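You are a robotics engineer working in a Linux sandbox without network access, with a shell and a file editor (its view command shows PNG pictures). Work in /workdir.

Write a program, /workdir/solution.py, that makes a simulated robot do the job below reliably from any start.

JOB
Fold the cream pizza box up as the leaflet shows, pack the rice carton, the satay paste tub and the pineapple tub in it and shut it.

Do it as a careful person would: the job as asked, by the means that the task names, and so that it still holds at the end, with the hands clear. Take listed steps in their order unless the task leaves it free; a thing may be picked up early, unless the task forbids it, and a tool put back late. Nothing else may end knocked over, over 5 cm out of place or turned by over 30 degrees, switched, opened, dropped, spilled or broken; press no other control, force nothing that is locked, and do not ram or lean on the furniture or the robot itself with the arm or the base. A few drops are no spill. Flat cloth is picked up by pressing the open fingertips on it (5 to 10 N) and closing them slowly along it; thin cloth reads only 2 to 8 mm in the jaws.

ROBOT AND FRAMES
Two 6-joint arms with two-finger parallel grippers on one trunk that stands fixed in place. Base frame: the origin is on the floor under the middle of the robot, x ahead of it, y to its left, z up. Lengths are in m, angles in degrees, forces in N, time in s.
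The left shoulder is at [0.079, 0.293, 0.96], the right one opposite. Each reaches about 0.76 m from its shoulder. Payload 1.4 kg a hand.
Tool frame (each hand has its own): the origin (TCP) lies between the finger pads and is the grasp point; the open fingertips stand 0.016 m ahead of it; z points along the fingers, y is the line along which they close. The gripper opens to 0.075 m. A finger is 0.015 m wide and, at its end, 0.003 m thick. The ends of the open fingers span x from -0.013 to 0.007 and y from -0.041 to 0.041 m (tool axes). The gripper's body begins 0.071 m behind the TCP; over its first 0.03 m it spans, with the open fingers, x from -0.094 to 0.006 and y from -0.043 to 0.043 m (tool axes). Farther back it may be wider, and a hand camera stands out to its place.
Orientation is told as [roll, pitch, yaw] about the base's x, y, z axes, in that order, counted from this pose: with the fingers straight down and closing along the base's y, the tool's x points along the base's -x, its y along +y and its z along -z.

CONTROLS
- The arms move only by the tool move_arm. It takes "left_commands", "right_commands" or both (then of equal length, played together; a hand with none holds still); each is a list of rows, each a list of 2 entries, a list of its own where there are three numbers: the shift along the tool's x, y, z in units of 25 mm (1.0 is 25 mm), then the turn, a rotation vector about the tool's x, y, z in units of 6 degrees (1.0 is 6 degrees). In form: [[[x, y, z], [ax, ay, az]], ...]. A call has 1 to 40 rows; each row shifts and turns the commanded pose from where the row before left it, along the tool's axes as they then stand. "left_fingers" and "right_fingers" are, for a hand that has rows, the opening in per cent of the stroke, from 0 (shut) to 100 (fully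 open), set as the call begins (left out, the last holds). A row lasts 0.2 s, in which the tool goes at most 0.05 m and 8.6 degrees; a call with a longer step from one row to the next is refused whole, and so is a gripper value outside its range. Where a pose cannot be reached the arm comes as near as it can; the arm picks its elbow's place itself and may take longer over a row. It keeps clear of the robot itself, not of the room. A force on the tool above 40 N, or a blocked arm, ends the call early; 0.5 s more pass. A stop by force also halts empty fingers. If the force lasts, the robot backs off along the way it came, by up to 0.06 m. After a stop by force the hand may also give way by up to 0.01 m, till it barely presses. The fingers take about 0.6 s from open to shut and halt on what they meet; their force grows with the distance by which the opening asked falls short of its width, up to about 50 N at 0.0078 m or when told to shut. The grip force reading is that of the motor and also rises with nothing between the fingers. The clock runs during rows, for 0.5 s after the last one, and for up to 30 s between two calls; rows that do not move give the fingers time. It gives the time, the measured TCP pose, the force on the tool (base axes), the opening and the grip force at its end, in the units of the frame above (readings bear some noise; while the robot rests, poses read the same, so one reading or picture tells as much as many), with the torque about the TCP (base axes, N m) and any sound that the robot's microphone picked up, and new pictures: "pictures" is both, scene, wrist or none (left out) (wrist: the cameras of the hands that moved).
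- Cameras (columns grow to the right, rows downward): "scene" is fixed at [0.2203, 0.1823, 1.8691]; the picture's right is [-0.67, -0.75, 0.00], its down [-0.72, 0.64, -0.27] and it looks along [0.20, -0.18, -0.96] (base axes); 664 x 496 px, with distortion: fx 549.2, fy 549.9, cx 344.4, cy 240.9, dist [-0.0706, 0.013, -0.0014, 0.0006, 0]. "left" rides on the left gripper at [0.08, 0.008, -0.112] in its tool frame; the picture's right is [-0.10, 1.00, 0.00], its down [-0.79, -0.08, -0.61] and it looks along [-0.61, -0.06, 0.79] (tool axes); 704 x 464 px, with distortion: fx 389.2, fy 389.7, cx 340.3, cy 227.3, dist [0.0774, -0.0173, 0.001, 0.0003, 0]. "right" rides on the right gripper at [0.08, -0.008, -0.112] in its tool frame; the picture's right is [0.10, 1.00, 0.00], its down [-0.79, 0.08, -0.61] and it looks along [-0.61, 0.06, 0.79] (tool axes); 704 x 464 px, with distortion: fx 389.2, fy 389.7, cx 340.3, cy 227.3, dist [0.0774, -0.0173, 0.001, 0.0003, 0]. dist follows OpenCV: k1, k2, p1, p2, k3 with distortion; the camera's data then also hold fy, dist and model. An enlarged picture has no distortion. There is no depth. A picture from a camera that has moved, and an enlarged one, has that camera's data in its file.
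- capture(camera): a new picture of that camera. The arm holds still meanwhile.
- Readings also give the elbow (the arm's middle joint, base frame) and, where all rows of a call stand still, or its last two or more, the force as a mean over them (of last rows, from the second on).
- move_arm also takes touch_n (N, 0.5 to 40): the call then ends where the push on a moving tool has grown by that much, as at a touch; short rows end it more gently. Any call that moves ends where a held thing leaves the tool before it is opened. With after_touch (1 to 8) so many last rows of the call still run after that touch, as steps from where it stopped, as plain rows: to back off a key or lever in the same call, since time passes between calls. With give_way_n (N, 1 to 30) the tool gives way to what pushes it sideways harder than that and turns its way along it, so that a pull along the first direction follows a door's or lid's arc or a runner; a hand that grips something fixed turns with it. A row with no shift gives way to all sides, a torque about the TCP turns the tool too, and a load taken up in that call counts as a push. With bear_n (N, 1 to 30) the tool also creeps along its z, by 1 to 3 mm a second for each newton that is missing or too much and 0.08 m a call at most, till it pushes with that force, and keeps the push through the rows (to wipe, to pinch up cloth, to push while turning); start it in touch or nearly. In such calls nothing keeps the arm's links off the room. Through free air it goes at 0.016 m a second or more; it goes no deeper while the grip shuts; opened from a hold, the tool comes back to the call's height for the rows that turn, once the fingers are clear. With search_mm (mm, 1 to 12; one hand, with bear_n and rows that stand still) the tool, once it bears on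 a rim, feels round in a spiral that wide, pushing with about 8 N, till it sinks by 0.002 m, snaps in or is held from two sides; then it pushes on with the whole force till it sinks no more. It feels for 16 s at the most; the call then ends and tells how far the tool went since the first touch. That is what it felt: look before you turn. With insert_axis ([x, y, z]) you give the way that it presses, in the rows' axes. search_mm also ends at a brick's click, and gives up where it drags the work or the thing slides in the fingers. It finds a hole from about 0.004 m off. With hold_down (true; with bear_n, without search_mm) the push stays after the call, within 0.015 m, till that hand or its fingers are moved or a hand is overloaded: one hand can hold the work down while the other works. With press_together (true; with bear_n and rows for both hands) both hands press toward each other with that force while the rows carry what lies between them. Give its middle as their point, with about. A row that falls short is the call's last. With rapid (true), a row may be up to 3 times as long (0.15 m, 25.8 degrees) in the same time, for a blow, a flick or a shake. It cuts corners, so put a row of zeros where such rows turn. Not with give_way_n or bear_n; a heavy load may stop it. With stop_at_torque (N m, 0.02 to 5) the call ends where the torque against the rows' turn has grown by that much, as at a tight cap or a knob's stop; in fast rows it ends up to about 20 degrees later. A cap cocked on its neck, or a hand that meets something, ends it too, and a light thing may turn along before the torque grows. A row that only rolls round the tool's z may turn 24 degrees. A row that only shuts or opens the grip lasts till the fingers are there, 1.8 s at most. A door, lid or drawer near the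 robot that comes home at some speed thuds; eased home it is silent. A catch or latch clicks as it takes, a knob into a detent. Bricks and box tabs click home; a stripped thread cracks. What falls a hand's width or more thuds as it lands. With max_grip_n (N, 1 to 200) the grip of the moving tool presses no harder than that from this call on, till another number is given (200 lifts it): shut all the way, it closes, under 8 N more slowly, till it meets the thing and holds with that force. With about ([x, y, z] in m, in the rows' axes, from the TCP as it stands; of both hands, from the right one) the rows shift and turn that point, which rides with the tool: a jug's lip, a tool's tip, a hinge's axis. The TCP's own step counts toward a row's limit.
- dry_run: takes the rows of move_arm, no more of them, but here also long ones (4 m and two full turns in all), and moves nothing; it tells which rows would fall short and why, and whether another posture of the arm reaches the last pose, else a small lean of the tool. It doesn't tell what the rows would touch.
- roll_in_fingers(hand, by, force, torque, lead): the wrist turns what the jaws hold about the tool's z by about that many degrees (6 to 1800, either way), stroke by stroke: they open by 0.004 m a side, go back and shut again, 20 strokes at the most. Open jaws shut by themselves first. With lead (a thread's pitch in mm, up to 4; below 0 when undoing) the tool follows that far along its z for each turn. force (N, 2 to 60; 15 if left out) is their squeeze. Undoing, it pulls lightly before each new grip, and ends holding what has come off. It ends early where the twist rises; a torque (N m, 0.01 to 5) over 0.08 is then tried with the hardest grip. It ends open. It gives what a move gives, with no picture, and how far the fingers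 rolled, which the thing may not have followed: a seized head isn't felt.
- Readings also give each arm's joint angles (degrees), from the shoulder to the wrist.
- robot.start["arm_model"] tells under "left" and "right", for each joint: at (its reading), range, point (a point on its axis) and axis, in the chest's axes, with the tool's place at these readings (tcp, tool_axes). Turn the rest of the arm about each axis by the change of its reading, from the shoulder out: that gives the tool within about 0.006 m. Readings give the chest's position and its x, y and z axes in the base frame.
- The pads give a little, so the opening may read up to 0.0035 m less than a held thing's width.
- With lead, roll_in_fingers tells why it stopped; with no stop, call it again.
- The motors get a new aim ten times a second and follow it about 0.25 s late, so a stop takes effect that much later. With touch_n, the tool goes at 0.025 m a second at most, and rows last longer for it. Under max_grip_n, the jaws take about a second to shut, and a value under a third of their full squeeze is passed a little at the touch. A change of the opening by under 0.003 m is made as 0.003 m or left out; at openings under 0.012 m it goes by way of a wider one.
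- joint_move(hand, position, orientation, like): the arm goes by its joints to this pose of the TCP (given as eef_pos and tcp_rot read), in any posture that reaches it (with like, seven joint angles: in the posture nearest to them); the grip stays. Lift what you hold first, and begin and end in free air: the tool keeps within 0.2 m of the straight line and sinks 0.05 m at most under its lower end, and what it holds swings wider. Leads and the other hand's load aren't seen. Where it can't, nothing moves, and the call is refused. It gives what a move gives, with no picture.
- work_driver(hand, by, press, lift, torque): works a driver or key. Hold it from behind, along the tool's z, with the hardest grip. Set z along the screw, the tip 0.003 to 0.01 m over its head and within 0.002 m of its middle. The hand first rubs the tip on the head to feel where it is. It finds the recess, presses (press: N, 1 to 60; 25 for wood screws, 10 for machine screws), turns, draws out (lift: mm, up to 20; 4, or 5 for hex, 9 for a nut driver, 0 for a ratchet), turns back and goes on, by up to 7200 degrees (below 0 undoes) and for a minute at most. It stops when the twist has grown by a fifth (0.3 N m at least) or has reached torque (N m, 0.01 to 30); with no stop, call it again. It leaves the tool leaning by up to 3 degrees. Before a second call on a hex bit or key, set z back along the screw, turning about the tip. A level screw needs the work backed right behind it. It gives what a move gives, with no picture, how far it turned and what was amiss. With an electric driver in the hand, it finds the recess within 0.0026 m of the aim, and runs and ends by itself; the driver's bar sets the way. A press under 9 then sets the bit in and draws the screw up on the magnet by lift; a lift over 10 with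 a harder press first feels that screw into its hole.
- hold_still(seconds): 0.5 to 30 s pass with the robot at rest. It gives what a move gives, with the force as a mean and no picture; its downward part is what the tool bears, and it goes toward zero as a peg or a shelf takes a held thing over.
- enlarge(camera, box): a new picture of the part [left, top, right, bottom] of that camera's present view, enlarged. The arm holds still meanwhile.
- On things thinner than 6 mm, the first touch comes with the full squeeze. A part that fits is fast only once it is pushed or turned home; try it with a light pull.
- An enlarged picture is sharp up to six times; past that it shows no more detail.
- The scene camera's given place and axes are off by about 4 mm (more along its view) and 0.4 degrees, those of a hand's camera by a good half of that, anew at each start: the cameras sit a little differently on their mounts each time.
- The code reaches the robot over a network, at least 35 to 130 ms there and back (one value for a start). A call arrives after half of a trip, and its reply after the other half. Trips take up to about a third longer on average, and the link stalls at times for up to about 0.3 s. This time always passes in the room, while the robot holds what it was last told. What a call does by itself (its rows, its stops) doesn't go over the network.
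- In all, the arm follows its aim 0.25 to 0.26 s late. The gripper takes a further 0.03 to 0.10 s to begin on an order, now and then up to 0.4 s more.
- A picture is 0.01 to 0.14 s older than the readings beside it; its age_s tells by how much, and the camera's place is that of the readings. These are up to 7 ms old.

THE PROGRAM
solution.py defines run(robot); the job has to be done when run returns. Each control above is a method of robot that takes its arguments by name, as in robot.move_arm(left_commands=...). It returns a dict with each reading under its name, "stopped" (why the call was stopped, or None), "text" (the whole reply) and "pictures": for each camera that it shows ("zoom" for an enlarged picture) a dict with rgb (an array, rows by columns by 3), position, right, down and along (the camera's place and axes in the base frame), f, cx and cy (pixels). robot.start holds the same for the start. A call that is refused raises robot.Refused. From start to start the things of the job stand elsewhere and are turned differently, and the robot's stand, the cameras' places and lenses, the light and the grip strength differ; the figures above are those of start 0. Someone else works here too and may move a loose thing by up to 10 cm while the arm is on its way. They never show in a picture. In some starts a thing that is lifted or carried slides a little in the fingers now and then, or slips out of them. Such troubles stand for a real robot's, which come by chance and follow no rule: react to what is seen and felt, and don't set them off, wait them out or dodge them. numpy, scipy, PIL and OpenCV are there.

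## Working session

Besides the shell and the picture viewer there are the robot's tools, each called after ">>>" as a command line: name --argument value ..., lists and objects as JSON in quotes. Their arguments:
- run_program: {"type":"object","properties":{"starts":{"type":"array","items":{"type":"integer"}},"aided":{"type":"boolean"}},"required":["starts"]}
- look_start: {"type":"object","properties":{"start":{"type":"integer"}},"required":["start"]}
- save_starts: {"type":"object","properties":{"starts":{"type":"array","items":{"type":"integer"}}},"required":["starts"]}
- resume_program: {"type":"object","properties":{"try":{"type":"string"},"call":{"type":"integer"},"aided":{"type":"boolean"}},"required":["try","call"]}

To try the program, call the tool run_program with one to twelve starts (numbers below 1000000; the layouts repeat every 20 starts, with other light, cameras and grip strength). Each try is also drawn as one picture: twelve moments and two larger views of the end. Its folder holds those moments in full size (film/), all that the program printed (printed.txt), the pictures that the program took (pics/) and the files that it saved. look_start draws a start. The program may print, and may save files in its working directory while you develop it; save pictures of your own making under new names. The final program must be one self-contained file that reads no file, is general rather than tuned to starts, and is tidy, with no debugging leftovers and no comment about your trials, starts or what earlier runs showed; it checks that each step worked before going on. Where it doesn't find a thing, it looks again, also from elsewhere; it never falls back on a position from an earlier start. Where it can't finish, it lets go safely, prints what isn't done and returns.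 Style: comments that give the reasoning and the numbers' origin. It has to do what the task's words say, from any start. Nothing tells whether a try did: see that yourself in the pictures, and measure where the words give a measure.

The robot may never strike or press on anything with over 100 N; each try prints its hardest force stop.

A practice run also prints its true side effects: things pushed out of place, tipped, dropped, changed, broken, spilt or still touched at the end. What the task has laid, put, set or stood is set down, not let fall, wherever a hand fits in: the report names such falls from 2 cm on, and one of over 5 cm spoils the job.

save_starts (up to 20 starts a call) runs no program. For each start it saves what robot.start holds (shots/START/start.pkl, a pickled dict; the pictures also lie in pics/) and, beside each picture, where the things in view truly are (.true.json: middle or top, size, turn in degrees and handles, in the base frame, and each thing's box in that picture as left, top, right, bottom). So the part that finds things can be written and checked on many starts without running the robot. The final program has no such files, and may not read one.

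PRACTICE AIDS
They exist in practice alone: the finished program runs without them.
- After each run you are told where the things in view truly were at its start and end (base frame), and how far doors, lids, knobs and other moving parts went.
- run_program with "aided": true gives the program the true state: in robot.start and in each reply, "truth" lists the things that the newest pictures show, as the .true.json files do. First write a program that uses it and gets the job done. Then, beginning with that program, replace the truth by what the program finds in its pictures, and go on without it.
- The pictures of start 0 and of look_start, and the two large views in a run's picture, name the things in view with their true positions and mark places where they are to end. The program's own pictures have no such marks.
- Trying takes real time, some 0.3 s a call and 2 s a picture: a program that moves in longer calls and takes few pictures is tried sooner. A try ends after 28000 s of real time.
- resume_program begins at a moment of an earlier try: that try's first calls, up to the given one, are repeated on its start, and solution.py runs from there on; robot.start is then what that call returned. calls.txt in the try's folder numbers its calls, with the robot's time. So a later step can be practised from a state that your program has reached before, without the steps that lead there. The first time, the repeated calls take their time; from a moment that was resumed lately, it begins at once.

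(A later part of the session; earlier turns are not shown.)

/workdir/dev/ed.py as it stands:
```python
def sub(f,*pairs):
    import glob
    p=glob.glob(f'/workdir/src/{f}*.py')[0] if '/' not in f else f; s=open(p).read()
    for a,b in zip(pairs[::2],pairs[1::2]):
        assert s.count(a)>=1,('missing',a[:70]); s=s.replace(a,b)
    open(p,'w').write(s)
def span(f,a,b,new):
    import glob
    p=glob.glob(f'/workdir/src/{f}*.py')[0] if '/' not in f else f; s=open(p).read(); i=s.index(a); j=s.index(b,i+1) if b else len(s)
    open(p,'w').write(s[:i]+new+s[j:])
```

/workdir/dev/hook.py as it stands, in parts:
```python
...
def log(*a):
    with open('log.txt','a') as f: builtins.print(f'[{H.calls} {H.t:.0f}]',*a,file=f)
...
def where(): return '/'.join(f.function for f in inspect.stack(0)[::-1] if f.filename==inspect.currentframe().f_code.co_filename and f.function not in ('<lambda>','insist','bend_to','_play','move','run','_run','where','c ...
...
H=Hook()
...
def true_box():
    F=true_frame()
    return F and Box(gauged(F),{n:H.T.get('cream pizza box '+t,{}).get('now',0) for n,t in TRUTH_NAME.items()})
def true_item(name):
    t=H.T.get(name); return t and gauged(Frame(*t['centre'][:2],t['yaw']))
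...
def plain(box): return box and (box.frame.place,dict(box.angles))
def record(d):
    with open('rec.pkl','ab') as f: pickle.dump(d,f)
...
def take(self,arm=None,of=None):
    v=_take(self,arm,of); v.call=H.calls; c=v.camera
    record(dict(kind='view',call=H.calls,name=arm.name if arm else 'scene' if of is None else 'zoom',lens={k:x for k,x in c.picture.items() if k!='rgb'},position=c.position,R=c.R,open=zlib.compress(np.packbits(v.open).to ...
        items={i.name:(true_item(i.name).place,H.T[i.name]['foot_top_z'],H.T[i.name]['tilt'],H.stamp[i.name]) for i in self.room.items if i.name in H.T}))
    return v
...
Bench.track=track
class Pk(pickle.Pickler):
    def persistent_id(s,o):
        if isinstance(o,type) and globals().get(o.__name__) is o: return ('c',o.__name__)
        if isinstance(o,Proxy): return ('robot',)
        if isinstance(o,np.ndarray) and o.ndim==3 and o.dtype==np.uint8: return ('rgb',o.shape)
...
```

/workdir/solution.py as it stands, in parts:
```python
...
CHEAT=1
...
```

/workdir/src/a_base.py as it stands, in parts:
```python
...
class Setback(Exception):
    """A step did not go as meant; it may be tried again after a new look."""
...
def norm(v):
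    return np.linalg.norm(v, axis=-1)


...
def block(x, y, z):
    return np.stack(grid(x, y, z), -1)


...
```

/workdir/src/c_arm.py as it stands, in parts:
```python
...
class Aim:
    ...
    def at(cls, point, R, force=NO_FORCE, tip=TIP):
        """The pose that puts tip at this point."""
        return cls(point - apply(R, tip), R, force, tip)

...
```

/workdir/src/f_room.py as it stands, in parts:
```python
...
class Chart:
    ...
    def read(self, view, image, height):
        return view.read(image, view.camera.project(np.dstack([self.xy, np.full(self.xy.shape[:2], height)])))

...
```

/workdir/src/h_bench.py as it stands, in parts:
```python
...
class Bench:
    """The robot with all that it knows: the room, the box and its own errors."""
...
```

```bash
cd /workdir; cat src/d_cam.py; grep -n "\.look(\|look_afresh\|\.confirm(" src/*.py | cut -c1-190
```

```text
# ----------------------------------------------------------------------------------------------------- cameras

class Camera:
    """A lens and its pose; the columns of R are the picture's right, down and line of sight."""

    def __init__(self, picture, position, R):
        self.picture, self.position, self.R = picture, position, R
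        self.size = A(picture['rgb'].shape[1::-1])

    @classmethod
    def told(cls, picture):
        R = Rotation.from_matrix(A([picture['right'], picture['down'], picture['along']]).T).as_matrix()
        return cls(picture, A(picture['position'], float), R)

    def nudged(self, by):
        """Shifted (mm) and turned (degrees) in its own axes."""
        return Camera(self.picture, self.position + self.R @ by[:3] / 1000, self.R @ turn(by[3:]))

    def project(self, points):
        """Pixels of the points; those behind the camera or far off its axis land well outside the picture."""
        v, lens = (points - self.position) @ self.R, self.picture
        z = np.maximum(v[..., 2], 0.5 * np.hypot(v[..., 0], v[..., 1]) + 1e-6)
        x, y = v[..., 0] / z, v[..., 1] / z
        k1, k2, p1, p2, _ = lens.get('dist', np.zeros(5))
        r = x * x + y * y
        gain = 1 + k1 * r + k2 * r * r
        x, y = x * gain + 2 * p1 * x * y + p2 * (r + 2 * x * x), y * gain + p1 * (r + 2 * y * y) + 2 * p2 * x * y
        return np.stack([lens['f'] * x + lens['cx'], lens.get('fy', lens['f']) * y + lens['cy']], -1)

    def sees(self, pixels, border=3):
        return ((pixels > border) & (pixels < self.size - 1 - border)).all(-1)

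    def cover(self, solids, grow):
        """Mask of what these convex solids hide."""
        mask = np.zeros(self.size[::-1], np.uint8)
        for corners in solids:
            corners = corners[(corners - self.position) @ self.R[:, 2] > 0.01]
            if len(corners) > 2:
                cv2.fillConvexPoly(mask, cv2.convexHull(self.project(corners).astype(np.int32)), 1)
        return cv2.dilate(mask, np.ones((2 * grow + 1,) * 2, np.uint8)) > 0


def hand_solids(p, R, gap, parts=1):
    """Corner points of both fingers with their carriages, of the rail, and of the first parts of the palm."""
    finger = np.vstack([FINGER, block((-96, 13), (0, 31), (-45, -68))]) / 1000 + Y * gap / 2
    palm = [block((-94, 10), (-50, 50), (-66, -90))] + PALM[1:parts]
    return [p + v @ R.T for v in [finger, finger * [1, -1, 1]] + [v / 1000 for v in palm]]


TRUNK = block((-0.1, 0.165), (-0.45, 0.45), (0.8, 0.865))     # the plate that the arms stand on

# Hues as log(red/green), log(blue/green), counted from the table's own, which takes out a camera's colour cast.
CARD_HUE, BOARD_HUE, LABEL_HUE = (0.24, -0.03), (0.43, -0.24), (0.18, 0.08)


class View:
    """A picture, sorted into table, card and the rest. solids is what of the robot may be in the way."""

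    def __init__(self, camera, solids, tint=None):
        self.camera, self.open = camera, ~camera.cover(solids, 6)
        rgb = cv2.GaussianBlur(camera.picture['rgb'].astype(np.float32), (0, 0), 0.8) + 2
        hue = np.log(rgb[..., ::2] / rgb[..., 1:2])
        lit = self.open & (rgb[..., 1] > 22) & (rgb.max(-1) < 254)
        if tint is None:            # the table is the greenest large surface
            green = hue[lit & (abs(hue + 0.17) < 0.19).all(-1)]
            tint = np.median(green[green[:, 0] <= np.percentile(green[:, 0], 25)], 0) if len(green) else A([-.14, -.18])
        like = hue[lit & (abs(hue - tint) < 0.06).all(-1)]
        self.tint = np.median(like, 0) if len(like) > 5000 else tint
        self.hue, self.light = hue - self.tint, np.log(rgb[..., 1])
        red, blue = np.moveaxis(self.hue, -1, 0)
        self.table = lit & (abs(red) < 0.11) & (abs(blue) < 0.14)
        self.card = lit & (red > 0.15) & (red < 0.38) & (blue < 0.02) & (blue > -0.25)
        # Red beyond the table's share is nil on the table, sunlit or shaded, and mixes linearly across an edge.
        beyond = (rgb[..., 0] * np.exp(-self.tint[0]) - rgb[..., 1]) / np.expm1(CARD_HUE[0])
        self.rise = self._slope(beyond) / cv2.GaussianBlur(rgb[..., 1], (0, 0), 5)[..., None]
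        self.shade = self._slope(self.light)

    @staticmethod
    def _slope(image):
        return np.stack([cv2.Sobel(image.astype(np.float32), cv2.CV_32F, *d, scale=1 / 8) for d in ((1, 0), (0, 1))], -1)

    def like(self, hue, within):
        return self.open & (norm(self.hue - hue) < within)

    def read(self, image, pixels):
        """The image at these pixels; nil outside it."""
        flat = pixels.reshape(-1, 2).astype(np.float32)
        flat = np.resize(flat, (len(flat) // 1000 + 1, 1000, 2))
        values = cv2.remap(image.astype(np.float32, copy=False), flat, None, cv2.INTER_LINEAR)
        return values.reshape(-1, *image.shape[2:])[:pixels.size // 2].reshape(pixels.shape[:-1] + image.shape[2:])

    def edge(self, pixels, normals):
        """How clearly card ends at these pixels against the table, and how clearly the shade changes there."""
        against_table = -dot(self.read(self.rise, pixels), normals) * self.read(self.table, pixels + 4 * normals)
        return np.maximum(against_table, 0) / 0.12, abs(dot(self.read(self.shade, pixels), normals)) / 0.07


def contour(box, camera, names):
    """The named panels' edges as this camera sees them: points, pixels, outward normals in the picture, whether
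    each is an outline (a crease is one only where both its panels lie to the same side), and its panel."""
    parts = []
    for name in names:
        flat, inward, crease = EDGES[name]
        (R, o), parent = box.placed(name), box.placed(PANELS[name].parent)[0]
        points = o[..., None, :] + flat @ np.swapaxes(R, -1, -2) / 1000
        own, beside = inward @ np.swapaxes(R, -1, -2), -inward @ np.swapaxes(parent, -1, -2)
        face, sight = R[..., None, :, 2], unit(points - camera.position)
        out = unit(np.cross(np.cross(own, face), sight))
        out *= -col(np.sign(dot(out, own)))
        outline = ~crease | (dot(out, beside) < -0.15)
        # A cut face that looks up is lit and counts as card; one that looks sideways is nearly black and does not.
        counted = np.where(dot(own, sight) > 0, np.clip(0.25 - own[..., 2], 0, 1), 1)
        points = points + np.where(col(crease), out, face * col(np.sign(dot(out, face)) * (2 * counted - 1))) * CARD / 2000
        parts.append(np.broadcast_arrays(points, out, col(outline), col([CREASES.index(name)] * len(flat))))
    shape = np.broadcast_shapes(*(p[0].shape[:-2] for p in parts))
    points, out, outline, panel = (np.concatenate([np.broadcast_to(v, shape + v.shape[-2:]) for v in column], -2)
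                                   for column in zip(*parts))
    pixels = camera.project(points)
    return points, pixels, unit(camera.project(points + out / 1000) - pixels + 1e-9), outline[..., 0], panel[..., 0]


def in_sight(view, box, points, pixels, names=PANELS):
    seen = view.camera.sees(pixels, 6) & (view.read(view.open, pixels) > 0.5) & (points[..., 2] > TABLE - 0.003)
    seen[seen] = ~box.hides(view.camera.position, points[seen], names)
    return seen


def support(views, box, names, still):
    """How well the pictures bear out the named panels: about 1 for each edge point that is where the box has it,
    below 0 where there is no edge or bare table; still is the box whose other panels may hide them. Also
    returns how many points were in sight."""
    score = count = 0
    for view in views:
        points, pixels, normals, outline, _ = contour(box, view.camera, names)
        seen = outline & in_sight(view, still, points, pixels, [n for n in PANELS if box is still or n not in names])
        colour, shade = view.edge(pixels, normals)
        bare = view.read(view.table, pixels - 3 * normals) * view.read(view.table, pixels - normals)
        found = np.maximum(np.minimum(colour, 1), 0.8 * np.minimum(shade, 1) * (1 - bare))
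        score, count = score + (seen * (found - 0.35 - 0.5 * bare)).sum(-1), count + seen.sum(-1)
    return score, count


def scan(views, box, ranges):
    """Tries all angles of one crease, or of a few in a row, within the ranges given, and keeps the best."""
    names = family(next(iter(ranges)))
    values = []
    for name, (low, high) in ranges.items():        # steps that move the farthest edge by 2.5 mm
        panel = PANELS[name]
        lever = max(norm(np.cross(PANELS[n].points - panel.pivot, panel.axis)).max() for n in family(name))
        values.append(steps(low, high, np.degrees(2.5 / lever)))
    tried = dict(zip(ranges, grid(*values)))
    score = np.concatenate([support(views, box.bent({n: v[i:i + 200] for n, v in tried.items()}), names, box)[0]
                            for i in range(0, len(tried[names[0]]), 200)])
    return box.bent({name: v[score.argmax()] for name, v in tried.items()})


def refine(views, box, free, place, slack, reaches=(5, 3, 2, 2), shades=True):
    """Gauss-Newton fit of the box's edges to the pictures'.

    free: the creases that may turn, with the spread (degrees) of their prior; place: that of x, y, yaw and tilt;
    slack: that of each camera's pose (mm, degrees). reaches: how far (pixels) edges are sought, round by round.
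    Returns the box, the cameras, the number of edge points that fit, and the information matrix.
    """
    spread = np.r_[list(free.values()), place, np.tile(np.repeat(slack, 3), len(views))] + 1e-9
    first, n, x = box, len(free), np.zeros(len(spread))
    cameras = [view.camera for view in views]
    for reach in reaches:
        rows, misses = [], []
        for k, (view, camera) in enumerate(zip(views, cameras)):
            points, pixels, normals, outline, panel = contour(box, camera, CREASES)
            seen = outline & view.camera.sees(pixels, 6) & (view.read(view.open, pixels) > 0.5)
            seen[seen] = ~box.hides(camera.position, points[seen])
            points, pixels, normals, panel = points[seen], pixels[seen], normals[seen], panel[seen]
            offsets = np.arange(-reach - 1.5, reach + 1.6, 0.5)
            colour, shade = view.edge(pixels[:, None] + normals[:, None] * col(offsets), normals[:, None])
            strength = np.where(col(colour.max(1, initial=0) > 0.6), colour, shade * shades)
            best = (np.minimum(strength, 2 + strength / 5) * np.exp(-(offsets / (reach + 1)) ** 2)).argmax(1)
            peak = strength ** 4 * (abs(offsets - col(offsets[best])) < 1.6)
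            found = strength[np.arange(len(best)), best] > 0.6
            pull = np.stack([dot(camera.project(points + d * 1e-4) - pixels, normals) for d in np.eye(3)], -1) * 1e4

            def swing(axis, through):       # pixels per degree
                return np.radians(dot(pull, np.cross(axis, points - through)))

            J = np.zeros((len(points), len(x)))
            for i, name in enumerate(free):
                J[:, i] = swing(box.along(name, PANELS[name].axis), box.at(name, PANELS[name].pivot)) * \
                    np.isin(panel, [CREASES.index(m) for m in family(name)])
            J[:, n:n + 4] = np.c_[pull[:, :2], swing(UP, box.frame.origin), swing(box.frame.ex, box.frame.at(0, -88, 0))]
            J[:, n + 4 + 6 * k:][:, :6] = -np.c_[pull @ camera.R / 1000, A([swing(a, camera.position)
                                                                           for a in camera.R.T]).T]
            rows.append(J[found])
            misses.append(dot(peak[found], offsets) / peak[found].sum(1))
        J, miss, change = np.vstack(rows) * spread, np.concatenate(misses), np.zeros(len(x))
        for _ in range(4):      # neighbouring points err alike, so each counts as if good to 1.5 pixels only
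            weight = 1 / (1 + ((miss - J @ change) / (0.3 * reach)) ** 2) / max(1.5, reach / 2) ** 2
            information = J.T @ (J * col(weight))
            change = np.linalg.solve(information + np.eye(len(x)), J.T @ (weight * miss) - x / spread)
        x = x + change * spread
        box = Box(Frame(*first.frame.place + x[n:n + 4]), first.angles).bent({m: first[m] + d for m, d in zip(free, x)})
        cameras = [view.camera.nudged(d) for view, d in zip(views, x[n + 4:].reshape(-1, 6))]
    return box, cameras, int((abs(miss - J @ change) < 1).sum()), information / np.outer(spread, spread)
src/h_bench.py:248:    def look_afresh(self):
src/h_bench.py:249:        self.look()
src/i_ways.py:128:    bench.confirm(arm)
src/j_tray.py:32:    bench.look({side: (0, 21, 45)})
src/j_tray.py:71:    bench.look({'side' + MARK[s]: (5, 83, 110)}, *({end + ' ear' + MARK[s]: (-50, -31, 10)} for end in ('front', 'back')))
src/j_tray.py:120:    bench.look({side: (bench.box[side] - 25, bench.box[side] - 4, bench.box[side] + 8), ear: (-45, 88, 115)})
src/j_tray.py:144:    bench.confirm(arm)
src/j_tray.py:161:    bench.look({wall: (-2, 21, 45)})
src/j_tray.py:213:    bench.look({'front': (5, 54, 75), 'top': (0, 52, 75), 'inner': (-5, 2, 20)})
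src/j_tray.py:235:        bench.look({'front': (40, 90, 95)})
src/j_tray.py:237:        bench.look({'front': (0, 55, 95), 'top': (0, 55, 100), 'inner': (0, 35, 100)})
src/k_place.py:111:    bench.confirm(ways[0].arm)
src/k_place.py:122:    bench.look()
src/l_lid.py:87:    bench.confirm(arm)
src/l_lid.py:108:    bench.look()
src/l_lid.py:120:        bench.look()
src/l_lid.py:151:    bench.look({'back': (0, 30, 50), 'lid': (-3, 11, 25)})
src/l_lid.py:228:    bench.look(lid_doubt(bench.box), {'wing' + MARK[s]: (-5, 75, 125)})
src/l_lid.py:258:    bench.look(lid_doubt(bench.box, 21 - bench.box['back']), {'flap': (-10, 69, 110)})
src/m_pack.py:103:    bench.confirm(arm)
src/m_pack.py:181:    bench.confirm(right)
src/m_pack.py:222:    bench.look({'back': (10, 89, 92), 'lid': (0, 90, 97)})
src/n_run.py:36:            bench.look_afresh()
```

```bash
cd /workdir; python3 - <<'E'
exec(open('/workdir/dev/ed.py').read())
sub('/workdir/dev/hook.py',"class Pk(",'''_confirm=Bench.confirm
def confirm(self,arm):
    n=H.calls; before=self.box
    try: _confirm(self,arm)
    finally:
        T=true_box(); d=T and norm(T.frame.at(block((-80,80),(-80,80),(0,)))-before.frame.at(block((-80,80),(-80,80),(0,)))).max()
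        record(dict(kind='confirm',call=H.calls,views=list(range(n+1,H.calls+1)),box=plain(before),truth=plain(T),tag=where()))
        if T and d>.004: log('  confirm: truly off by',round(d*1000))
    if CHEAT and T and d>.006: raise Setback('the box has been moved')
Bench.confirm=confirm
_find=Bench.find
def find(self,item):
    log('  find',item.name)
    if not CHEAT: return _find(self,item)
    self.take(); item.frame=true_item(item.name); item.foot=H.T[item.name]['foot_top_z'][0]
Bench.find=find
class Pk(''')
E
cp -r src bak/src_1200; dev/mk cheat=1
```

```text
2743 lines
```

>>> run_program --starts '[19,18,9,6,3,11,13,2]' --aided true

```text
start 19: the program ran to its end; ended at 92 s after 44 calls; force stops 0; side effects: none; picture: runs/089_start19/film.png
truly, at the start (base frame, m): cream pizza box middle [0.381, 0.211, 0.742], turned -9.0 degrees; rice carton middle [0.206, -0.149, 0.764], turned 79.0 degrees; cream pizza box inside top [0.381, 0.213, 0.743], turned -9.0 degrees; satay paste tub middle [0.376, -0.18, 0.765], turned 79.0 degrees; pineapple tub middle [0.293, -0.165, 0.765], turned 79.0 degrees; rice kit board middle [0.293, -0.165, 0.744], turned 79.0 degrees; cream pizza box left front ear middle [0.261, 0.117, 0.742], turned to 0.0 degrees (shut 90.0, open 0.0); cream pizza box left side middle [0.278, 0.227, 0.742], turned to -0.0 degrees (shut 90.0, open 0.0); cream pizza box inner wall middle [0.356, 0.052, 0.742], turned to 0.0 degrees (shut 90.0, open 0.0); cream pizza box front wall middle [0.364, 0.103, 0.742], turned to -0.0 degrees (shut 90.0, open 0.0); cream pizza box wall top middle [0.36, 0.078, 0.742], turned to 0.0 degrees (shut 90.0, open 0.0); cream pizza box left back ear middle [0.295, 0.334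, 0.742], turned to -0.0 degrees (shut 90.0, open 0.0); cream pizza box right front ear middle [0.466, 0.085, 0.742], turned to 0.0 degrees (shut 90.0, open 0.0); cream pizza box back wall middle [0.398, 0.319, 0.742], turned to -0.0 degrees (shut 90.0, open 0.0); cream pizza box right side middle [0.484, 0.195, 0.742], turned to -0.0 degrees (shut 90.0, open 0.0); cream pizza box right back ear middle [0.5, 0.303, 0.742], turned to -0.0 degrees (shut 90.0, open 0.0)
truly, at the end (base frame, m): cream pizza box middle [0.381, 0.211, 0.742], turned -9.0 degrees; rice carton middle [0.206, -0.149, 0.764], turned 79.0 degrees; cream pizza box inside top [0.381, 0.213, 0.743], turned -9.0 degrees; satay paste tub middle [0.376, -0.18, 0.765], turned 79.0 degrees; pineapple tub middle [0.293, -0.165, 0.765], turned 79.0 degrees; rice kit board middle [0.293, -0.165, 0.744], turned 79.0 degrees; cream pizza box left lid wing middle [0.321, 0.439, 0.741], turned to 0.0 degrees (shut 90.0, open 0.0); cream pizza box left back ear middle [0.295, 0.334, 0.742], turned to -0.0 degrees (shut 90.0, open 0.0); cream pizza box lid middle [0.413, 0.422, 0.741], turned to 0.0 degrees (shut 90.0, open 0.0); cream pizza box lid flap middle [0.429, 0.52, 0.741], turned to -0.0 degrees (shut 90.0, open 0.0); cream pizza box back wall middle [0.398, 0.319, 0.742], turned to -0.0 degrees (shut 90.0, open 0.0); cream pizza box left side middle [0.278, 0.227, 0.742], turned to -0.0 degrees (shut 90.0, open 0.0); pizza box leaflet middle [0.684, -0.064, 0.873], turned -102.0 degrees; cream pizza box right lid wing middle [0.507, 0.41, 0.741], turned to 0.0 degrees (shut 90.0, open 0.0); cream pizza box inner wall middle [0.356, 0.052, 0.742], turned to 0.0 degrees (shut 90.0, open 0.0); cream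 pizza box right back ear middle [0.5, 0.303, 0.742], turned to -0.0 degrees (shut 90.0, open 0.0)
truly, parts that move: cream pizza box left front ear turns from 90 (shut) to 0 (open) degrees: 0 at the start, 0 to 0 on the way, 0 at the end; cream pizza box left side turns from 90 (shut) to 0 (open) degrees: -0 at the start, -0 to -0 on the way, -0 at the end; cream pizza box inner wall turns from 90 (shut) to 0 (open) degrees: 0 at the start, 0 to 0 on the way, 0 at the end; cream pizza box front wall turns from 90 (shut) to 0 (open) degrees: -0 at the start, -0 to -0 on the way, -0 at the end; cream pizza box wall top turns from 90 (shut) to 0 (open) degrees: 0 at the start, 0 to 0 on the way, 0 at the end; cream pizza box left back ear turns from 90 (shut) to 0 (open) degrees: -0 at the start, -0 to -0 on the way, -0 at the end; cream pizza box right front ear turns from 90 (shut) to 0 (open) degrees: 0 at the start, 0 to 0 on the way, 0 at the end; cream pizza box back wall turns from 90 (shut) to 0 (open) degrees: -0 at the start, -0 to -0 on the way, -0 at the end

start 18: the program ran to its end; ended at 403 s after 203 calls; force stops 0; side effects: kit box on the floor; picture: runs/089_start18/film.png
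truly, at the start (base frame, m): cream pizza box middle [0.477, 0.255, 0.742], turned 19.0 degrees; rice carton middle [0.597, 0.013, 0.764], turned -14.0 degrees; cream pizza box inside top [0.477, 0.256, 0.743], turned 19.0 degrees; satay paste tub middle [0.556, -0.155, 0.765], turned -14.0 degrees; pineapple tub middle [0.576, -0.072, 0.765], turned -14.0 degrees; cream pizza box left side middle [0.378, 0.221, 0.742], turned to -0.0 degrees (shut 90.0, open 0.0); cream pizza box left front ear middle [0.415, 0.115, 0.742], turned to 0.0 degrees (shut 90.0, open 0.0); cream pizza box front wall middle [0.512, 0.151, 0.742], turned to -0.0 degrees (shut 90.0, open 0.0); cream pizza box left back ear middle [0.344, 0.324, 0.742], turned to -0.0 degrees (shut 90.0, open 0.0); cream pizza box wall top middle [0.521, 0.127, 0.742], turned to 0.0 degrees (shut 90.0, open 0.0); cream pizza box inner wall middle [0.529, 0.102, 0.742], turned to 0.0 degrees (shut 90.0, open 0.0); cream pizza box back wall middle [0.442, 0.358, 0.742], turned to -0.0 degrees (shut 90.0, open 0.0); cream pizza box right side middle [0.576, 0.288, 0.742], turned to -0.0 degrees (shut 90.0, open 0.0); cream pizza box right front ear middle [0.612, 0.182, 0.742], turned to 0.0 degrees (shut 90.0, open 0.0); cream pizza box left lid wing middle [0.318, 0.429, 0.741], turned to 0.0 degrees (shut 90.0, open 0.0); cream pizza box right back ear middle [0.541, 0.391, 0.742], turned to -0.0 degrees (shut 90.0, open 0.0)
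truly, at the end (base frame, m): cream pizza box middle [0.363, 0.484, 0.002], turned 116.0 degrees; rice carton middle [0.597, 0.013, 0.764], turned -14.0 degrees; cream pizza box inside top [0.361, 0.484, 0.003], turned 116.0 degrees; satay paste tub middle [0.556, -0.155, 0.765], turned -14.0 degrees; pineapple tub middle [0.576, -0.072, 0.765], turned -14.0 degrees
truly, parts that move: cream pizza box left side turns from 90 (shut) to 0 (open) degrees: -0 at the start, -4.9 to 6.5 on the way, -4.9 at the end; cream pizza box left front ear turns from 90 (shut) to 0 (open) degrees: 0 at the start, 0 to 2.4 on the way, 2.4 at the end; cream pizza box front wall turns from 90 (shut) to 0 (open) degrees: -0 at the start, -0 to 1.6 on the way, 1 at the end; cream pizza box left back ear turns from 90 (shut) to 0 (open) degrees: -0 at the start, -0 to 0.3 on the way, 0.3 at the end; cream pizza box wall top turns from 90 (shut) to 0 (open) degrees: 0 at the start, 0 to 0.5 on the way, 0.5 at the end; cream pizza box inner wall turns from 90 (shut) to 0 (open) degrees: 0 at the start, 0 to 0.1 on the way, 0.1 at the end; cream pizza box back wall turns from 90 (shut) to 0 (open) degrees: -0 at the start, -0.1 to 16.8 on the way, 1.1 at the end; cream pizza box right side turns from 90 (shut) to 0 (open) degrees: -0 at the start, -0 to 47.4 on the way, 26.5 at the end
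folding the side-: the blank cannot be slid to where the arms can work on it
folding the side-: the blank cannot be slid to where the arms can work on it
folding the side-: the blank cannot be slid to where the arms can work on it

start 9: the program ran to its end; ended at 92 s after 43 calls; force stops 0; side effects: none; picture: runs/089_start9/film.png
truly, at the start (base frame, m): cream pizza box middle [0.286, 0.176, 0.742], turned -17.0 degrees; rice carton middle [0.231, -0.244, 0.764], turned 132.0 degrees; cream pizza box inside top [0.287, 0.178, 0.743], turned -17.0 degrees; satay paste tub middle [0.359, -0.127, 0.765], turned 132.0 degrees; pineapple tub middle [0.296, -0.184, 0.765], turned 132.0 degrees; cream pizza box front wall middle [0.253, 0.072, 0.742], turned to -0.0 degrees (shut 90.0, open 0.0); cream pizza box right front ear middle [0.352, 0.038, 0.742], turned to -0.0 degrees (shut 90.0, open 0.0); cream pizza box wall top middle [0.246, 0.047, 0.742], turned to 0.0 degrees (shut 90.0, open 0.0); cream pizza box right side middle [0.385, 0.145, 0.742], turned to -0.0 degrees (shut 90.0, open 0.0); rice kit board middle [0.296, -0.184, 0.744], turned 132.0 degrees; cream pizza box inner wall middle [0.238, 0.023, 0.742], turned to 0.0 degrees (shut 90.0, open 0.0); cream pizza box left side middle [0.187, 0.207, 0.742], turned to -0.0 degrees (shut 90.0, open 0.0); cream pizza box right back ear middle [0.418, 0.249, 0.742], turned to -0.0 degrees (shut 90.0, open 0.0); cream pizza box back wall middle [0.319, 0.28, 0.742], turned to -0.0 degrees (shut 90.0, open 0.0); cream pizza box left back ear middle [0.219, 0.311, 0.742], turned to -0.0 degrees (shut 90.0, open 0.0); pizza box leaflet middle [0.642, 0.109, 0.873], turned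 -107.0 degrees
truly, at the end (base frame, m): cream pizza box middle [0.286, 0.176, 0.742], turned -17.0 degrees; rice carton middle [0.231, -0.244, 0.764], turned 132.0 degrees; cream pizza box inside top [0.287, 0.178, 0.743], turned -17.0 degrees; satay paste tub middle [0.359, -0.127, 0.765], turned 132.0 degrees; pineapple tub middle [0.296, -0.184, 0.765], turned 132.0 degrees; rice kit board middle [0.296, -0.184, 0.744], turned 132.0 degrees; cream pizza box left lid wing middle [0.261, 0.411, 0.741], turned to 0.0 degrees (shut 90.0, open 0.0); cream pizza box lid middle [0.35, 0.38, 0.741], turned to 0.0 degrees (shut 90.0, open 0.0); cream pizza box left back ear middle [0.219, 0.311, 0.742], turned to -0.0 degrees (shut 90.0, open 0.0); cream pizza box lid flap middle [0.379, 0.474, 0.741], turned to -0.0 degrees (shut 90.0, open 0.0); cream pizza box back wall middle [0.319, 0.28, 0.742], turned to -0.0 degrees (shut 90.0, open 0.0); cream pizza box inner wall middle [0.238, 0.023, 0.742], turned to 0.0 degrees (shut 90.0, open 0.0); cream pizza box right lid wing middle [0.441, 0.354, 0.741], turned to 0.0 degrees (shut 90.0, open 0.0); cream pizza box wall top middle [0.246, 0.047, 0.742], turned to 0.0 degrees (shut 90.0, open 0.0); cream pizza box right front ear middle [0.352, 0.038, 0.742], turned to -0.0 degrees (shut 90.0, open 0.0); cream pizza box left side middle [0.187, 0.207, 0.742], turned to -0.0 degrees (shut 90.0, open 0.0)
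truly, parts that move: cream pizza box front wall turns from 90 (shut) to 0 (open) degrees: -0 at the start, -0 to -0 on the way, -0 at the end; cream pizza box right front ear turns from 90 (shut) to 0 (open) degrees: -0 at the start, -0 to -0 on the way, -0 at the end; cream pizza box wall top turns from 90 (shut) to 0 (open) degrees: 0 at the start, 0 to 0 on the way, 0 at the end; cream pizza box right side turns from 90 (shut) to 0 (open) degrees: -0 at the start, -0 to -0 on the way, -0 at the end; cream pizza box inner wall turns from 90 (shut) to 0 (open) degrees: 0 at the start, 0 to 0 on the way, 0 at the end; cream pizza box left side turns from 90 (shut) to 0 (open) degrees: -0 at the start, -0 to -0 on the way, -0 at the end; cream pizza box right back ear turns from 90 (shut) to 0 (open) degrees: -0 at the start, -0 to -0 on the way, -0 at the end; cream pizza box back wall turns from 90 (shut) to 0 (open) degrees: -0 at the start, -0 to -0 on the way, -0 at the end

start 6: the program ran to its end; ended at 88 s after 38 calls; force stops 0; side effects: none; picture: runs/089_start6/film.png
truly, at the start (base frame, m): cream pizza box middle [0.266, 0.206, 0.742], turned 28.0 degrees; rice carton middle [0.287, -0.173, 0.764], turned 139.0 degrees; cream pizza box inside top [0.266, 0.207, 0.743], turned 28.0 degrees; satay paste tub middle [0.399, -0.042, 0.765], turned 139.0 degrees; pineapple tub middle [0.344, -0.106, 0.765], turned 139.0 degrees; cream pizza box right side middle [0.358, 0.255, 0.742], turned to -0.0 degrees (shut 90.0, open 0.0); cream pizza box right front ear middle [0.411, 0.156, 0.742], turned to 0.0 degrees (shut 90.0, open 0.0); cream pizza box front wall middle [0.318, 0.109, 0.742], turned to -0.0 degrees (shut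 90.0, open 0.0); cream pizza box wall top middle [0.33, 0.086, 0.742], turned to 0.0 degrees (shut 90.0, open 0.0); cream pizza box inner wall middle [0.342, 0.064, 0.742], turned to 0.0 degrees (shut 90.0, open 0.0); cream pizza box right back ear middle [0.307, 0.35, 0.742], turned to -0.0 degrees (shut 90.0, open 0.0); cream pizza box back wall middle [0.215, 0.302, 0.742], turned to -0.0 degrees (shut 90.0, open 0.0); cream pizza box left side middle [0.175, 0.157, 0.742], turned to -0.0 degrees (shut 90.0, open 0.0); cream pizza box left front ear middle [0.227, 0.058, 0.742], turned to 0.0 degrees (shut 90.0, open 0.0); pizza box leaflet middle [0.605, 0.032, 0.873], turned -88.0 degrees; cream pizza box right lid wing middle [0.248, 0.441, 0.741], turned to 0.0 degrees (shut 90.0, open 0.0)
truly, at the end (base frame, m): cream pizza box middle [0.266, 0.206, 0.742], turned 28.0 degrees; rice carton middle [0.287, -0.173, 0.764], turned 139.0 degrees; cream pizza box inside top [0.266, 0.207, 0.743], turned 28.0 degrees; satay paste tub middle [0.399, -0.042, 0.765], turned 139.0 degrees; pineapple tub middle [0.344, -0.106, 0.765], turned 139.0 degrees; cream pizza box right lid wing middle [0.248, 0.441, 0.741], turned to 0.0 degrees (shut 90.0, open 0.0); cream pizza box right back ear middle [0.307, 0.35, 0.742], turned to -0.0 degrees (shut 90.0, open 0.0); cream pizza box lid middle [0.166, 0.394, 0.741], turned to 0.0 degrees (shut 90.0, open 0.0); cream pizza box back wall middle [0.215, 0.302, 0.742], turned to -0.0 degrees (shut 90.0, open 0.0); cream pizza box left side middle [0.175, 0.157, 0.742], turned to -0.0 degrees (shut 90.0, open 0.0); cream pizza box lid flap middle [0.119, 0.482, 0.741], turned to -0.0 degrees (shut 90.0, open 0.0); cream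 pizza box left front ear middle [0.227, 0.058, 0.742], turned to 0.0 degrees (shut 90.0, open 0.0); cream pizza box right side middle [0.358, 0.255, 0.742], turned to -0.0 degrees (shut 90.0, open 0.0); cream pizza box front wall middle [0.318, 0.109, 0.742], turned to -0.0 degrees (shut 90.0, open 0.0); cream pizza box wall top middle [0.33, 0.086, 0.742], turned to 0.0 degrees (shut 90.0, open 0.0); cream pizza box inner wall middle [0.342, 0.064, 0.742], turned to 0.0 degrees (shut 90.0, open 0.0)
truly, parts that move: cream pizza box right side turns from 90 (shut) to 0 (open) degrees: -0 at the start, -0 to -0 on the way, -0 at the end; cream pizza box right front ear turns from 90 (shut) to 0 (open) degrees: 0 at the start, 0 to 0 on the way, 0 at the end; cream pizza box front wall turns from 90 (shut) to 0 (open) degrees: -0 at the start, -0 to -0 on the way, -0 at the end; cream pizza box wall top turns from 90 (shut) to 0 (open) degrees: 0 at the start, 0 to 0 on the way, 0 at the end; cream pizza box inner wall turns from 90 (shut) to 0 (open) degrees: 0 at the start, 0 to 0 on the way, 0 at the end; cream pizza box right back ear turns from 90 (shut) to 0 (open) degrees: -0 at the start, -0 to -0 on the way, -0 at the end; cream pizza box back wall turns from 90 (shut) to 0 (open) degrees: -0 at the start, -0 to -0 on the way, -0 at the end; cream pizza box left side turns from 90 (shut) to 0 (open) degrees: -0 at the start, -0 to -0 on the way, -0 at the end

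start 3: the program ran to its end; ended at 84 s after 43 calls; force stops 0; side effects: none; picture: runs/089_start3/film.png
truly, at the start (base frame, m): cream pizza box middle [0.443, 0.187, 0.742], turned -1.0 degrees; rice carton middle [0.367, -0.111, 0.764], turned 86.0 degrees; cream pizza box inside top [0.443, 0.189, 0.743], turned -1.0 degrees; satay paste tub middle [0.54, -0.123, 0.765], turned 86.0 degrees; pineapple tub middle [0.455, -0.117, 0.765], turned 86.0 degrees; cream pizza box left side middle [0.339, 0.189, 0.742], turned to -0.0 degrees (shut 90.0, open 0.0); cream pizza box left front ear middle [0.337, 0.077, 0.742], turned to -0.0 degrees (shut 90.0, open 0.0); rice kit board middle [0.455, -0.117, 0.744], turned 86.0 degrees; cream pizza box front wall middle [0.441, 0.078, 0.742], turned to -0.0 degrees (shut 90.0, open 0.0); cream pizza box wall top middle [0.441, 0.052, 0.742], turned to 0.0 degrees (shut 90.0, open 0.0); cream pizza box left back ear middle [0.341, 0.298, 0.742], turned to -0.0 degrees (shut 90.0, open 0.0); cream pizza box inner wall middle [0.44, 0.026, 0.742], turned to 0.0 degrees (shut 90.0, open 0.0); cream pizza box back wall middle [0.445, 0.296, 0.742], turned to -0.0 degrees (shut 90.0, open 0.0); cream pizza box right side middle [0.547, 0.185, 0.742], turned to -0.0 degrees (shut 90.0, open 0.0); cream pizza box right front ear middle [0.545, 0.073, 0.742], turned to -0.0 degrees (shut 90.0, open 0.0); cream pizza box left lid wing middle [0.353, 0.405, 0.741], turned to 0.0 degrees (shut 90.0, open 0.0)
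truly, at the end (base frame, m): cream pizza box middle [0.443, 0.187, 0.742], turned -1.0 degrees; rice carton middle [0.367, -0.111, 0.764], turned 86.0 degrees; cream pizza box inside top [0.443, 0.189, 0.743], turned -1.0 degrees; satay paste tub middle [0.54, -0.123, 0.765], turned 86.0 degrees; pineapple tub middle [0.455, -0.117, 0.765], turned 86.0 degrees; rice kit board middle [0.455, -0.117, 0.744], turned 86.0 degrees; cream pizza box left lid wing middle [0.353, 0.405, 0.741], turned to 0.0 degrees (shut 90.0, open 0.0); cream pizza box left back ear middle [0.341, 0.298, 0.742], turned to -0.0 degrees (shut 90.0, open 0.0); cream pizza box lid middle [0.447, 0.4, 0.741], turned to 0.0 degrees (shut 90.0, open 0.0); cream pizza box lid flap middle [0.449, 0.5, 0.741], turned to -0.0 degrees (shut 90.0, open 0.0); cream pizza box back wall middle [0.445, 0.296, 0.742], turned to -0.0 degrees (shut 90.0, open 0.0); cream pizza box left side middle [0.339, 0.189, 0.742], turned to -0.0 degrees (shut 90.0, open 0.0); cream pizza box inner wall middle [0.44, 0.026, 0.742], turned to 0.0 degrees (shut 90.0, open 0.0); cream pizza box wall top middle [0.441, 0.052, 0.742], turned to 0.0 degrees (shut 90.0, open 0.0); cream pizza box right lid wing middle [0.542, 0.402, 0.741], turned to 0.0 degrees (shut 90.0, open 0.0); cream pizza box front wall middle [0.441, 0.078, 0.742], turned to -0.0 degrees (shut 90.0, open 0.0)
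truly, parts that move: cream pizza box left side turns from 90 (shut) to 0 (open) degrees: -0 at the start, -0 to -0 on the way, -0 at the end; cream pizza box left front ear turns from 90 (shut) to 0 (open) degrees: -0 at the start, -0 to -0 on the way, -0 at the end; cream pizza box front wall turns from 90 (shut) to 0 (open) degrees: -0 at the start, -0 to -0 on the way, -0 at the end; cream pizza box wall top turns from 90 (shut) to 0 (open) degrees: 0 at the start, 0 to 0 on the way, 0 at the end; cream pizza box left back ear turns from 90 (shut) to 0 (open) degrees: -0 at the start, -0 to -0 on the way, -0 at the end; cream pizza box inner wall turns from 90 (shut) to 0 (open) degrees: 0 at the start, 0 to 0 on the way, 0 at the end; cream pizza box back wall turns from 90 (shut) to 0 (open) degrees: -0 at the start, -0 to -0 on the way, -0 at the end; cream pizza box right side turns from 90 (shut) to 0 (open) degrees: -0 at the start, -0 to -0 on the way, -0 at the end

start 11: the program ran to its end; ended at 728 s after 507 calls; force stops 0; side effects: none; picture: runs/089_start11/film.png
truly, at the start (base frame, m): cream pizza box middle [0.484, 0.032, 0.742], turned 5.0 degrees; rice carton middle [0.291, -0.282, 0.764], turned 95.0 degrees; cream pizza box inside top [0.483, 0.034, 0.743], turned 5.0 degrees; satay paste tub middle [0.464, -0.268, 0.765], turned 95.0 degrees; pineapple tub middle [0.379, -0.275, 0.765], turned 95.0 degrees; cream pizza box left side middle [0.38, 0.023, 0.742], turned to -0.0 degrees (shut 90.0, open 0.0); rice kit board middle [0.379, -0.275, 0.744], turned 95.0 degrees; cream pizza box left back ear middle [0.37, 0.131, 0.742], turned to -0.0 degrees (shut 90.0, open 0.0); cream pizza box left front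 ear middle [0.39, -0.088, 0.742], turned to 0.0 degrees (shut 90.0, open 0.0); cream pizza box back wall middle [0.474, 0.141, 0.742], turned to -0.0 degrees (shut 90.0, open 0.0); cream pizza box left lid wing middle [0.37, 0.239, 0.741], turned to 0.0 degrees (shut 90.0, open 0.0); cream pizza box front wall middle [0.493, -0.077, 0.742], turned to -0.0 degrees (shut 90.0, open 0.0); cream pizza box wall top middle [0.496, -0.102, 0.742], turned to 0.0 degrees (shut 90.0, open 0.0); cream pizza box inner wall middle [0.498, -0.128, 0.742], turned to 0.0 degrees (shut 90.0, open 0.0); cream pizza box lid middle [0.465, 0.245, 0.741], turned to 0.0 degrees (shut 90.0, open 0.0); cream pizza box right side middle [0.587, 0.042, 0.742], turned to -0.0 degrees (shut 90.0, open 0.0)
truly, at the end (base frame, m): cream pizza box middle [0.395, 0.045, 0.741], turned 7.0 degrees; rice carton middle [0.291, -0.282, 0.764], turned 95.0 degrees; cream pizza box inside top [0.395, 0.047, 0.743], turned 7.0 degrees; satay paste tub middle [0.464, -0.268, 0.765], turned 95.0 degrees; pineapple tub middle [0.379, -0.275, 0.765], turned 95.0 degrees; cream pizza box right front ear middle [0.466, -0.03, 0.771], turned to 90.5 degrees (shut 90.0, open 0.0); cream pizza box left front ear middle [0.347, -0.045, 0.77], turned to 89.7 degrees (shut 90.0, open 0.0); cream pizza box right side middle [0.483, 0.055, 0.763], turned to 72.7 degrees (shut 90.0, open 0.0); cream pizza box front wall middle [0.408, -0.064, 0.742], turned to -0.0 degrees (shut 90.0, open 0.0); cream pizza box wall top middle [0.411, -0.089, 0.742], turned to 0.3 degrees (shut 90.0, open 0.0); cream pizza box inner wall middle [0.415, -0.115, 0.742], turned to 0.0 degrees (shut 90.0, open 0.0); cream pizza box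 left side middle [0.309, 0.034, 0.764], turned to 76.9 degrees (shut 90.0, open 0.0); cream pizza box right back ear middle [0.449, 0.134, 0.77], turned to 91.8 degrees (shut 90.0, open 0.0); cream pizza box left back ear middle [0.293, 0.142, 0.763], turned to -7.2 degrees (shut 90.0, open 0.0); cream pizza box back wall middle [0.382, 0.153, 0.742], turned to 0.8 degrees (shut 90.0, open 0.0); cream pizza box left lid wing middle [0.275, 0.248, 0.742], turned to 1.1 degrees (shut 90.0, open 0.0)
truly, parts that move: cream pizza box left side turns from 90 (shut) to 0 (open) degrees: -0 at the start, -0.1 to 144.3 on the way, 76.9 at the end; cream pizza box left back ear turns from 90 (shut) to 0 (open) degrees: -0 at the start, -22.2 to 1 on the way, -7.2 at the end; cream pizza box left front ear turns from 90 (shut) to 0 (open) degrees: 0 at the start, -22.3 to 153.5 on the way, 89.7 at the end; cream pizza box back wall turns from 90 (shut) to 0 (open) degrees: -0 at the start, -0.1 to 17.2 on the way, 0.8 at the end; cream pizza box left lid wing turns from 90 (shut) to 0 (open) degrees: 0 at the start, 0 to 2.8 on the way, 1.1 at the end; cream pizza box front wall turns from 90 (shut) to 0 (open) degrees: -0 at the start, -0 to 1.4 on the way, -0 at the end; cream pizza box wall top turns from 90 (shut) to 0 (open) degrees: 0 at the start, 0 to 0.5 on the way, 0.3 at the end; cream pizza box inner wall turns from 90 (shut) to 0 (open) degrees: 0 at the start, 0 to 0 on the way, 0 at the end
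folding the side+: an arm fell short of its way
folding the back ear-: an arm fell short of its way
folding the back ear-: an arm fell short of its way
folding the back ear-: an arm fell short of its way
folding the back ear-: an arm fell short of its way

start 13: the program ran to its end; ended at 828 s after 572 calls; force stops 0; side effects: none; picture: runs/089_start13/film.png
truly, at the start (base frame, m): cream pizza box middle [0.555, 0.2, 0.742], turned 17.0 degrees; rice carton middle [0.518, -0.31, 0.764], turned -151.0 degrees; cream pizza box inside top [0.555, 0.202, 0.743], turned 17.0 degrees; satay paste tub middle [0.435, -0.159, 0.765], turned -151.0 degrees; pineapple tub middle [0.476, -0.233, 0.765], turned -151.0 degrees; cream pizza box left side middle [0.456, 0.169, 0.742], turned to -0.0 degrees (shut 90.0, open 0.0); cream pizza box left front ear middle [0.489, 0.062, 0.742], turned to 0.0 degrees (shut 90.0, open 0.0); cream pizza box left back ear middle [0.424, 0.273, 0.742], turned to -0.0 degrees (shut 90.0, open 0.0); rice kit board middle [0.476, -0.233, 0.744], turned -151.0 degrees; cream pizza box front wall middle [0.588, 0.096, 0.742], turned to -0.0 degrees (shut 90.0, open 0.0); cream pizza box wall top middle [0.596, 0.071, 0.742], turned to 0.0 degrees (shut 90.0, open 0.0); cream pizza box inner wall middle [0.603, 0.046, 0.742], turned to 0.0 degrees (shut 90.0, open 0.0); cream pizza box back wall middle [0.523, 0.304, 0.742], turned to -0.0 degrees (shut 90.0, open 0.0); cream pizza box left lid wing middle [0.401, 0.378, 0.741], turned to 0.0 degrees (shut 90.0, open 0.0); cream pizza box lid middle [0.492, 0.403, 0.741], turned to 0.0 degrees (shut 90.0, open 0.0); cream pizza box right side middle [0.655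, 0.231, 0.742], turned to -0.0 degrees (shut 90.0, open 0.0)
truly, at the end (base frame, m): cream pizza box middle [0.409, 0.131, 0.741], turned 8.0 degrees; rice carton middle [0.518, -0.31, 0.764], turned -151.0 degrees; cream pizza box inside top [0.409, 0.133, 0.743], turned 8.0 degrees; satay paste tub middle [0.435, -0.159, 0.765], turned -151.0 degrees; pineapple tub middle [0.476, -0.233, 0.765], turned -151.0 degrees; cream pizza box left back ear middle [0.333, 0.206, 0.772], turned to 87.8 degrees (shut 90.0, open 0.0); cream pizza box left front ear middle [0.358, 0.041, 0.773], turned to 90.3 degrees (shut 90.0, open 0.0); cream pizza box right back ear middle [0.464, 0.226, 0.772], turned to 83.3 degrees (shut 90.0, open 0.0); cream pizza box back wall middle [0.394, 0.24, 0.742], turned to 1.1 degrees (shut 90.0, open 0.0); cream pizza box left side middle [0.321, 0.119, 0.763], turned to 69.0 degrees (shut 90.0, open 0.0); cream pizza box inner wall middle [0.425, 0.015, 0.809], turned to 1.3 degrees (shut 90.0, open 0.0); cream pizza box wall top middle [0.424, 0.025, 0.785], turned to 1.2 degrees (shut 90.0, open 0.0); cream pizza box lid middle [0.38, 0.343, 0.742], turned to -1.4 degrees (shut 90.0, open 0.0); cream pizza box front wall middle [0.423, 0.036, 0.762], turned to 64.6 degrees (shut 90.0, open 0.0); cream pizza box right side middle [0.499, 0.144, 0.762], turned to 66.5 degrees (shut 90.0, open 0.0); cream pizza box left lid wing middle [0.286, 0.333, 0.742], turned to 1.0 degrees (shut 90.0, open 0.0)
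truly, parts that move: cream pizza box left side turns from 90 (shut) to 0 (open) degrees: -0 at the start, -0.1 to 145.5 on the way, 69 at the end; cream pizza box left front ear turns from 90 (shut) to 0 (open) degrees: 0 at the start, -25.8 to 153.2 on the way, 90.3 at the end; cream pizza box left back ear turns from 90 (shut) to 0 (open) degrees: -0 at the start, -25.8 to 150.5 on the way, 87.8 at the end; cream pizza box front wall turns from 90 (shut) to 0 (open) degrees: -0 at the start, -0 to 112.7 on the way, 64.6 at the end; cream pizza box wall top turns from 90 (shut) to 0 (open) degrees: 0 at the start, 0 to 12.9 on the way, 1.2 at the end; cream pizza box inner wall turns from 90 (shut) to 0 (open) degrees: 0 at the start, 0 to 8.4 on the way, 1.3 at the end; cream pizza box back wall turns from 90 (shut) to 0 (open) degrees: -0 at the start, -0.1 to 16.7 on the way, 1.1 at the end; cream pizza box left lid wing turns from 90 (shut) to 0 (open) degrees: 0 at the start, 0 to 2.9 on the way, 1 at the end
folding the top: an arm fell short of its way

start 2: the program ran to its end; ended at 91 s after 44 calls; force stops 0; side effects: none; picture: runs/089_start2/film.png
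truly, at the start (base frame, m): cream pizza box middle [0.286, 0.045, 0.742], turned -3.0 degrees; rice carton middle [0.276, -0.221, 0.764], turned 89.0 degrees; cream pizza box inside top [0.286, 0.046, 0.743], turned -3.0 degrees; satay paste tub middle [0.449, -0.224, 0.765], turned 89.0 degrees; pineapple tub middle [0.364, -0.222, 0.765], turned 89.0 degrees; cream pizza box front wall middle [0.28, -0.064, 0.742], turned to -0.0 degrees (shut 90.0, open 0.0); cream pizza box wall top middle [0.279, -0.09, 0.742], turned to 0.0 degrees (shut 90.0, open 0.0); rice kit board middle [0.364, -0.222, 0.744], turned 89.0 degrees; cream pizza box left side middle [0.182, 0.05, 0.742], turned to -0.0 degrees (shut 90.0, open 0.0); cream pizza box inner wall middle [0.277, -0.116, 0.742], turned to 0.0 degrees (shut 90.0, open 0.0); cream pizza box left front ear middle [0.176, -0.061, 0.742], turned to -0.0 degrees (shut 90.0, open 0.0); cream pizza box right side middle [0.39, 0.039, 0.742], turned to -0.0 degrees (shut 90.0, open 0.0); cream pizza box right front ear middle [0.384, -0.073, 0.742], turned to -0.0 degrees (shut 90.0, open 0.0); cream pizza box back wall middle [0.292, 0.154, 0.742], turned to -0.0 degrees (shut 90.0, open 0.0); cream pizza box left back ear middle [0.189, 0.159, 0.742], turned to -0.0 degrees (shut 90.0, open 0.0); cream pizza box right back ear middle [0.396, 0.147, 0.742], turned to -0.0 degrees (shut 90.0, open 0.0)
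truly, at the end (base frame, m): cream pizza box middle [0.286, 0.045, 0.742], turned -3.0 degrees; rice carton middle [0.276, -0.221, 0.764], turned 89.0 degrees; cream pizza box inside top [0.286, 0.046, 0.743], turned -3.0 degrees; satay paste tub middle [0.449, -0.224, 0.765], turned 89.0 degrees; pineapple tub middle [0.364, -0.222, 0.765], turned 89.0 degrees; rice kit board middle [0.364, -0.222, 0.744], turned 89.0 degrees; cream pizza box right front ear middle [0.384, -0.073, 0.742], turned to -0.0 degrees (shut 90.0, open 0.0); cream pizza box inner wall middle [0.277, -0.116, 0.742], turned to 0.0 degrees (shut 90.0, open 0.0); cream pizza box wall top middle [0.279, -0.09, 0.742], turned to 0.0 degrees (shut 90.0, open 0.0); cream pizza box front wall middle [0.28, -0.064, 0.742], turned to -0.0 degrees (shut 90.0, open 0.0); cream pizza box lid flap middle [0.304, 0.357, 0.741], turned to -0.0 degrees (shut 90.0, open 0.0); cream pizza box right side middle [0.39, 0.039, 0.742], turned to -0.0 degrees (shut 90.0, open 0.0); cream pizza box left lid wing middle [0.204, 0.266, 0.741], turned to 0.0 degrees (shut 90.0, open 0.0); cream pizza box lid middle [0.298, 0.258, 0.741], turned to 0.0 degrees (shut 90.0, open 0.0); cream pizza box left front ear middle [0.176, -0.061, 0.742], turned to -0.0 degrees (shut 90.0, open 0.0); cream pizza box right lid wing middle [0.392, 0.255, 0.741], turned to 0.0 degrees (shut 90.0, open 0.0)
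truly, parts that move: cream pizza box front wall turns from 90 (shut) to 0 (open) degrees: -0 at the start, -0 to -0 on the way, -0 at the end; cream pizza box wall top turns from 90 (shut) to 0 (open) degrees: 0 at the start, 0 to 0 on the way, 0 at the end; cream pizza box left side turns from 90 (shut) to 0 (open) degrees: -0 at the start, -0 to -0 on the way, -0 at the end; cream pizza box inner wall turns from 90 (shut) to 0 (open) degrees: 0 at the start, 0 to 0 on the way, 0 at the end; cream pizza box left front ear turns from 90 (shut) to 0 (open) degrees: -0 at the start, -0 to -0 on the way, -0 at the end; cream pizza box right side turns from 90 (shut) to 0 (open) degrees: -0 at the start, -0 to -0 on the way, -0 at the end; cream pizza box right front ear turns from 90 (shut) to 0 (open) degrees: -0 at the start, -0 to -0 on the way, -0 at the end; cream pizza box back wall turns from 90 (shut) to 0 (open) degrees: -0 at the start, -0 to -0 on the way, -0 at the end
```

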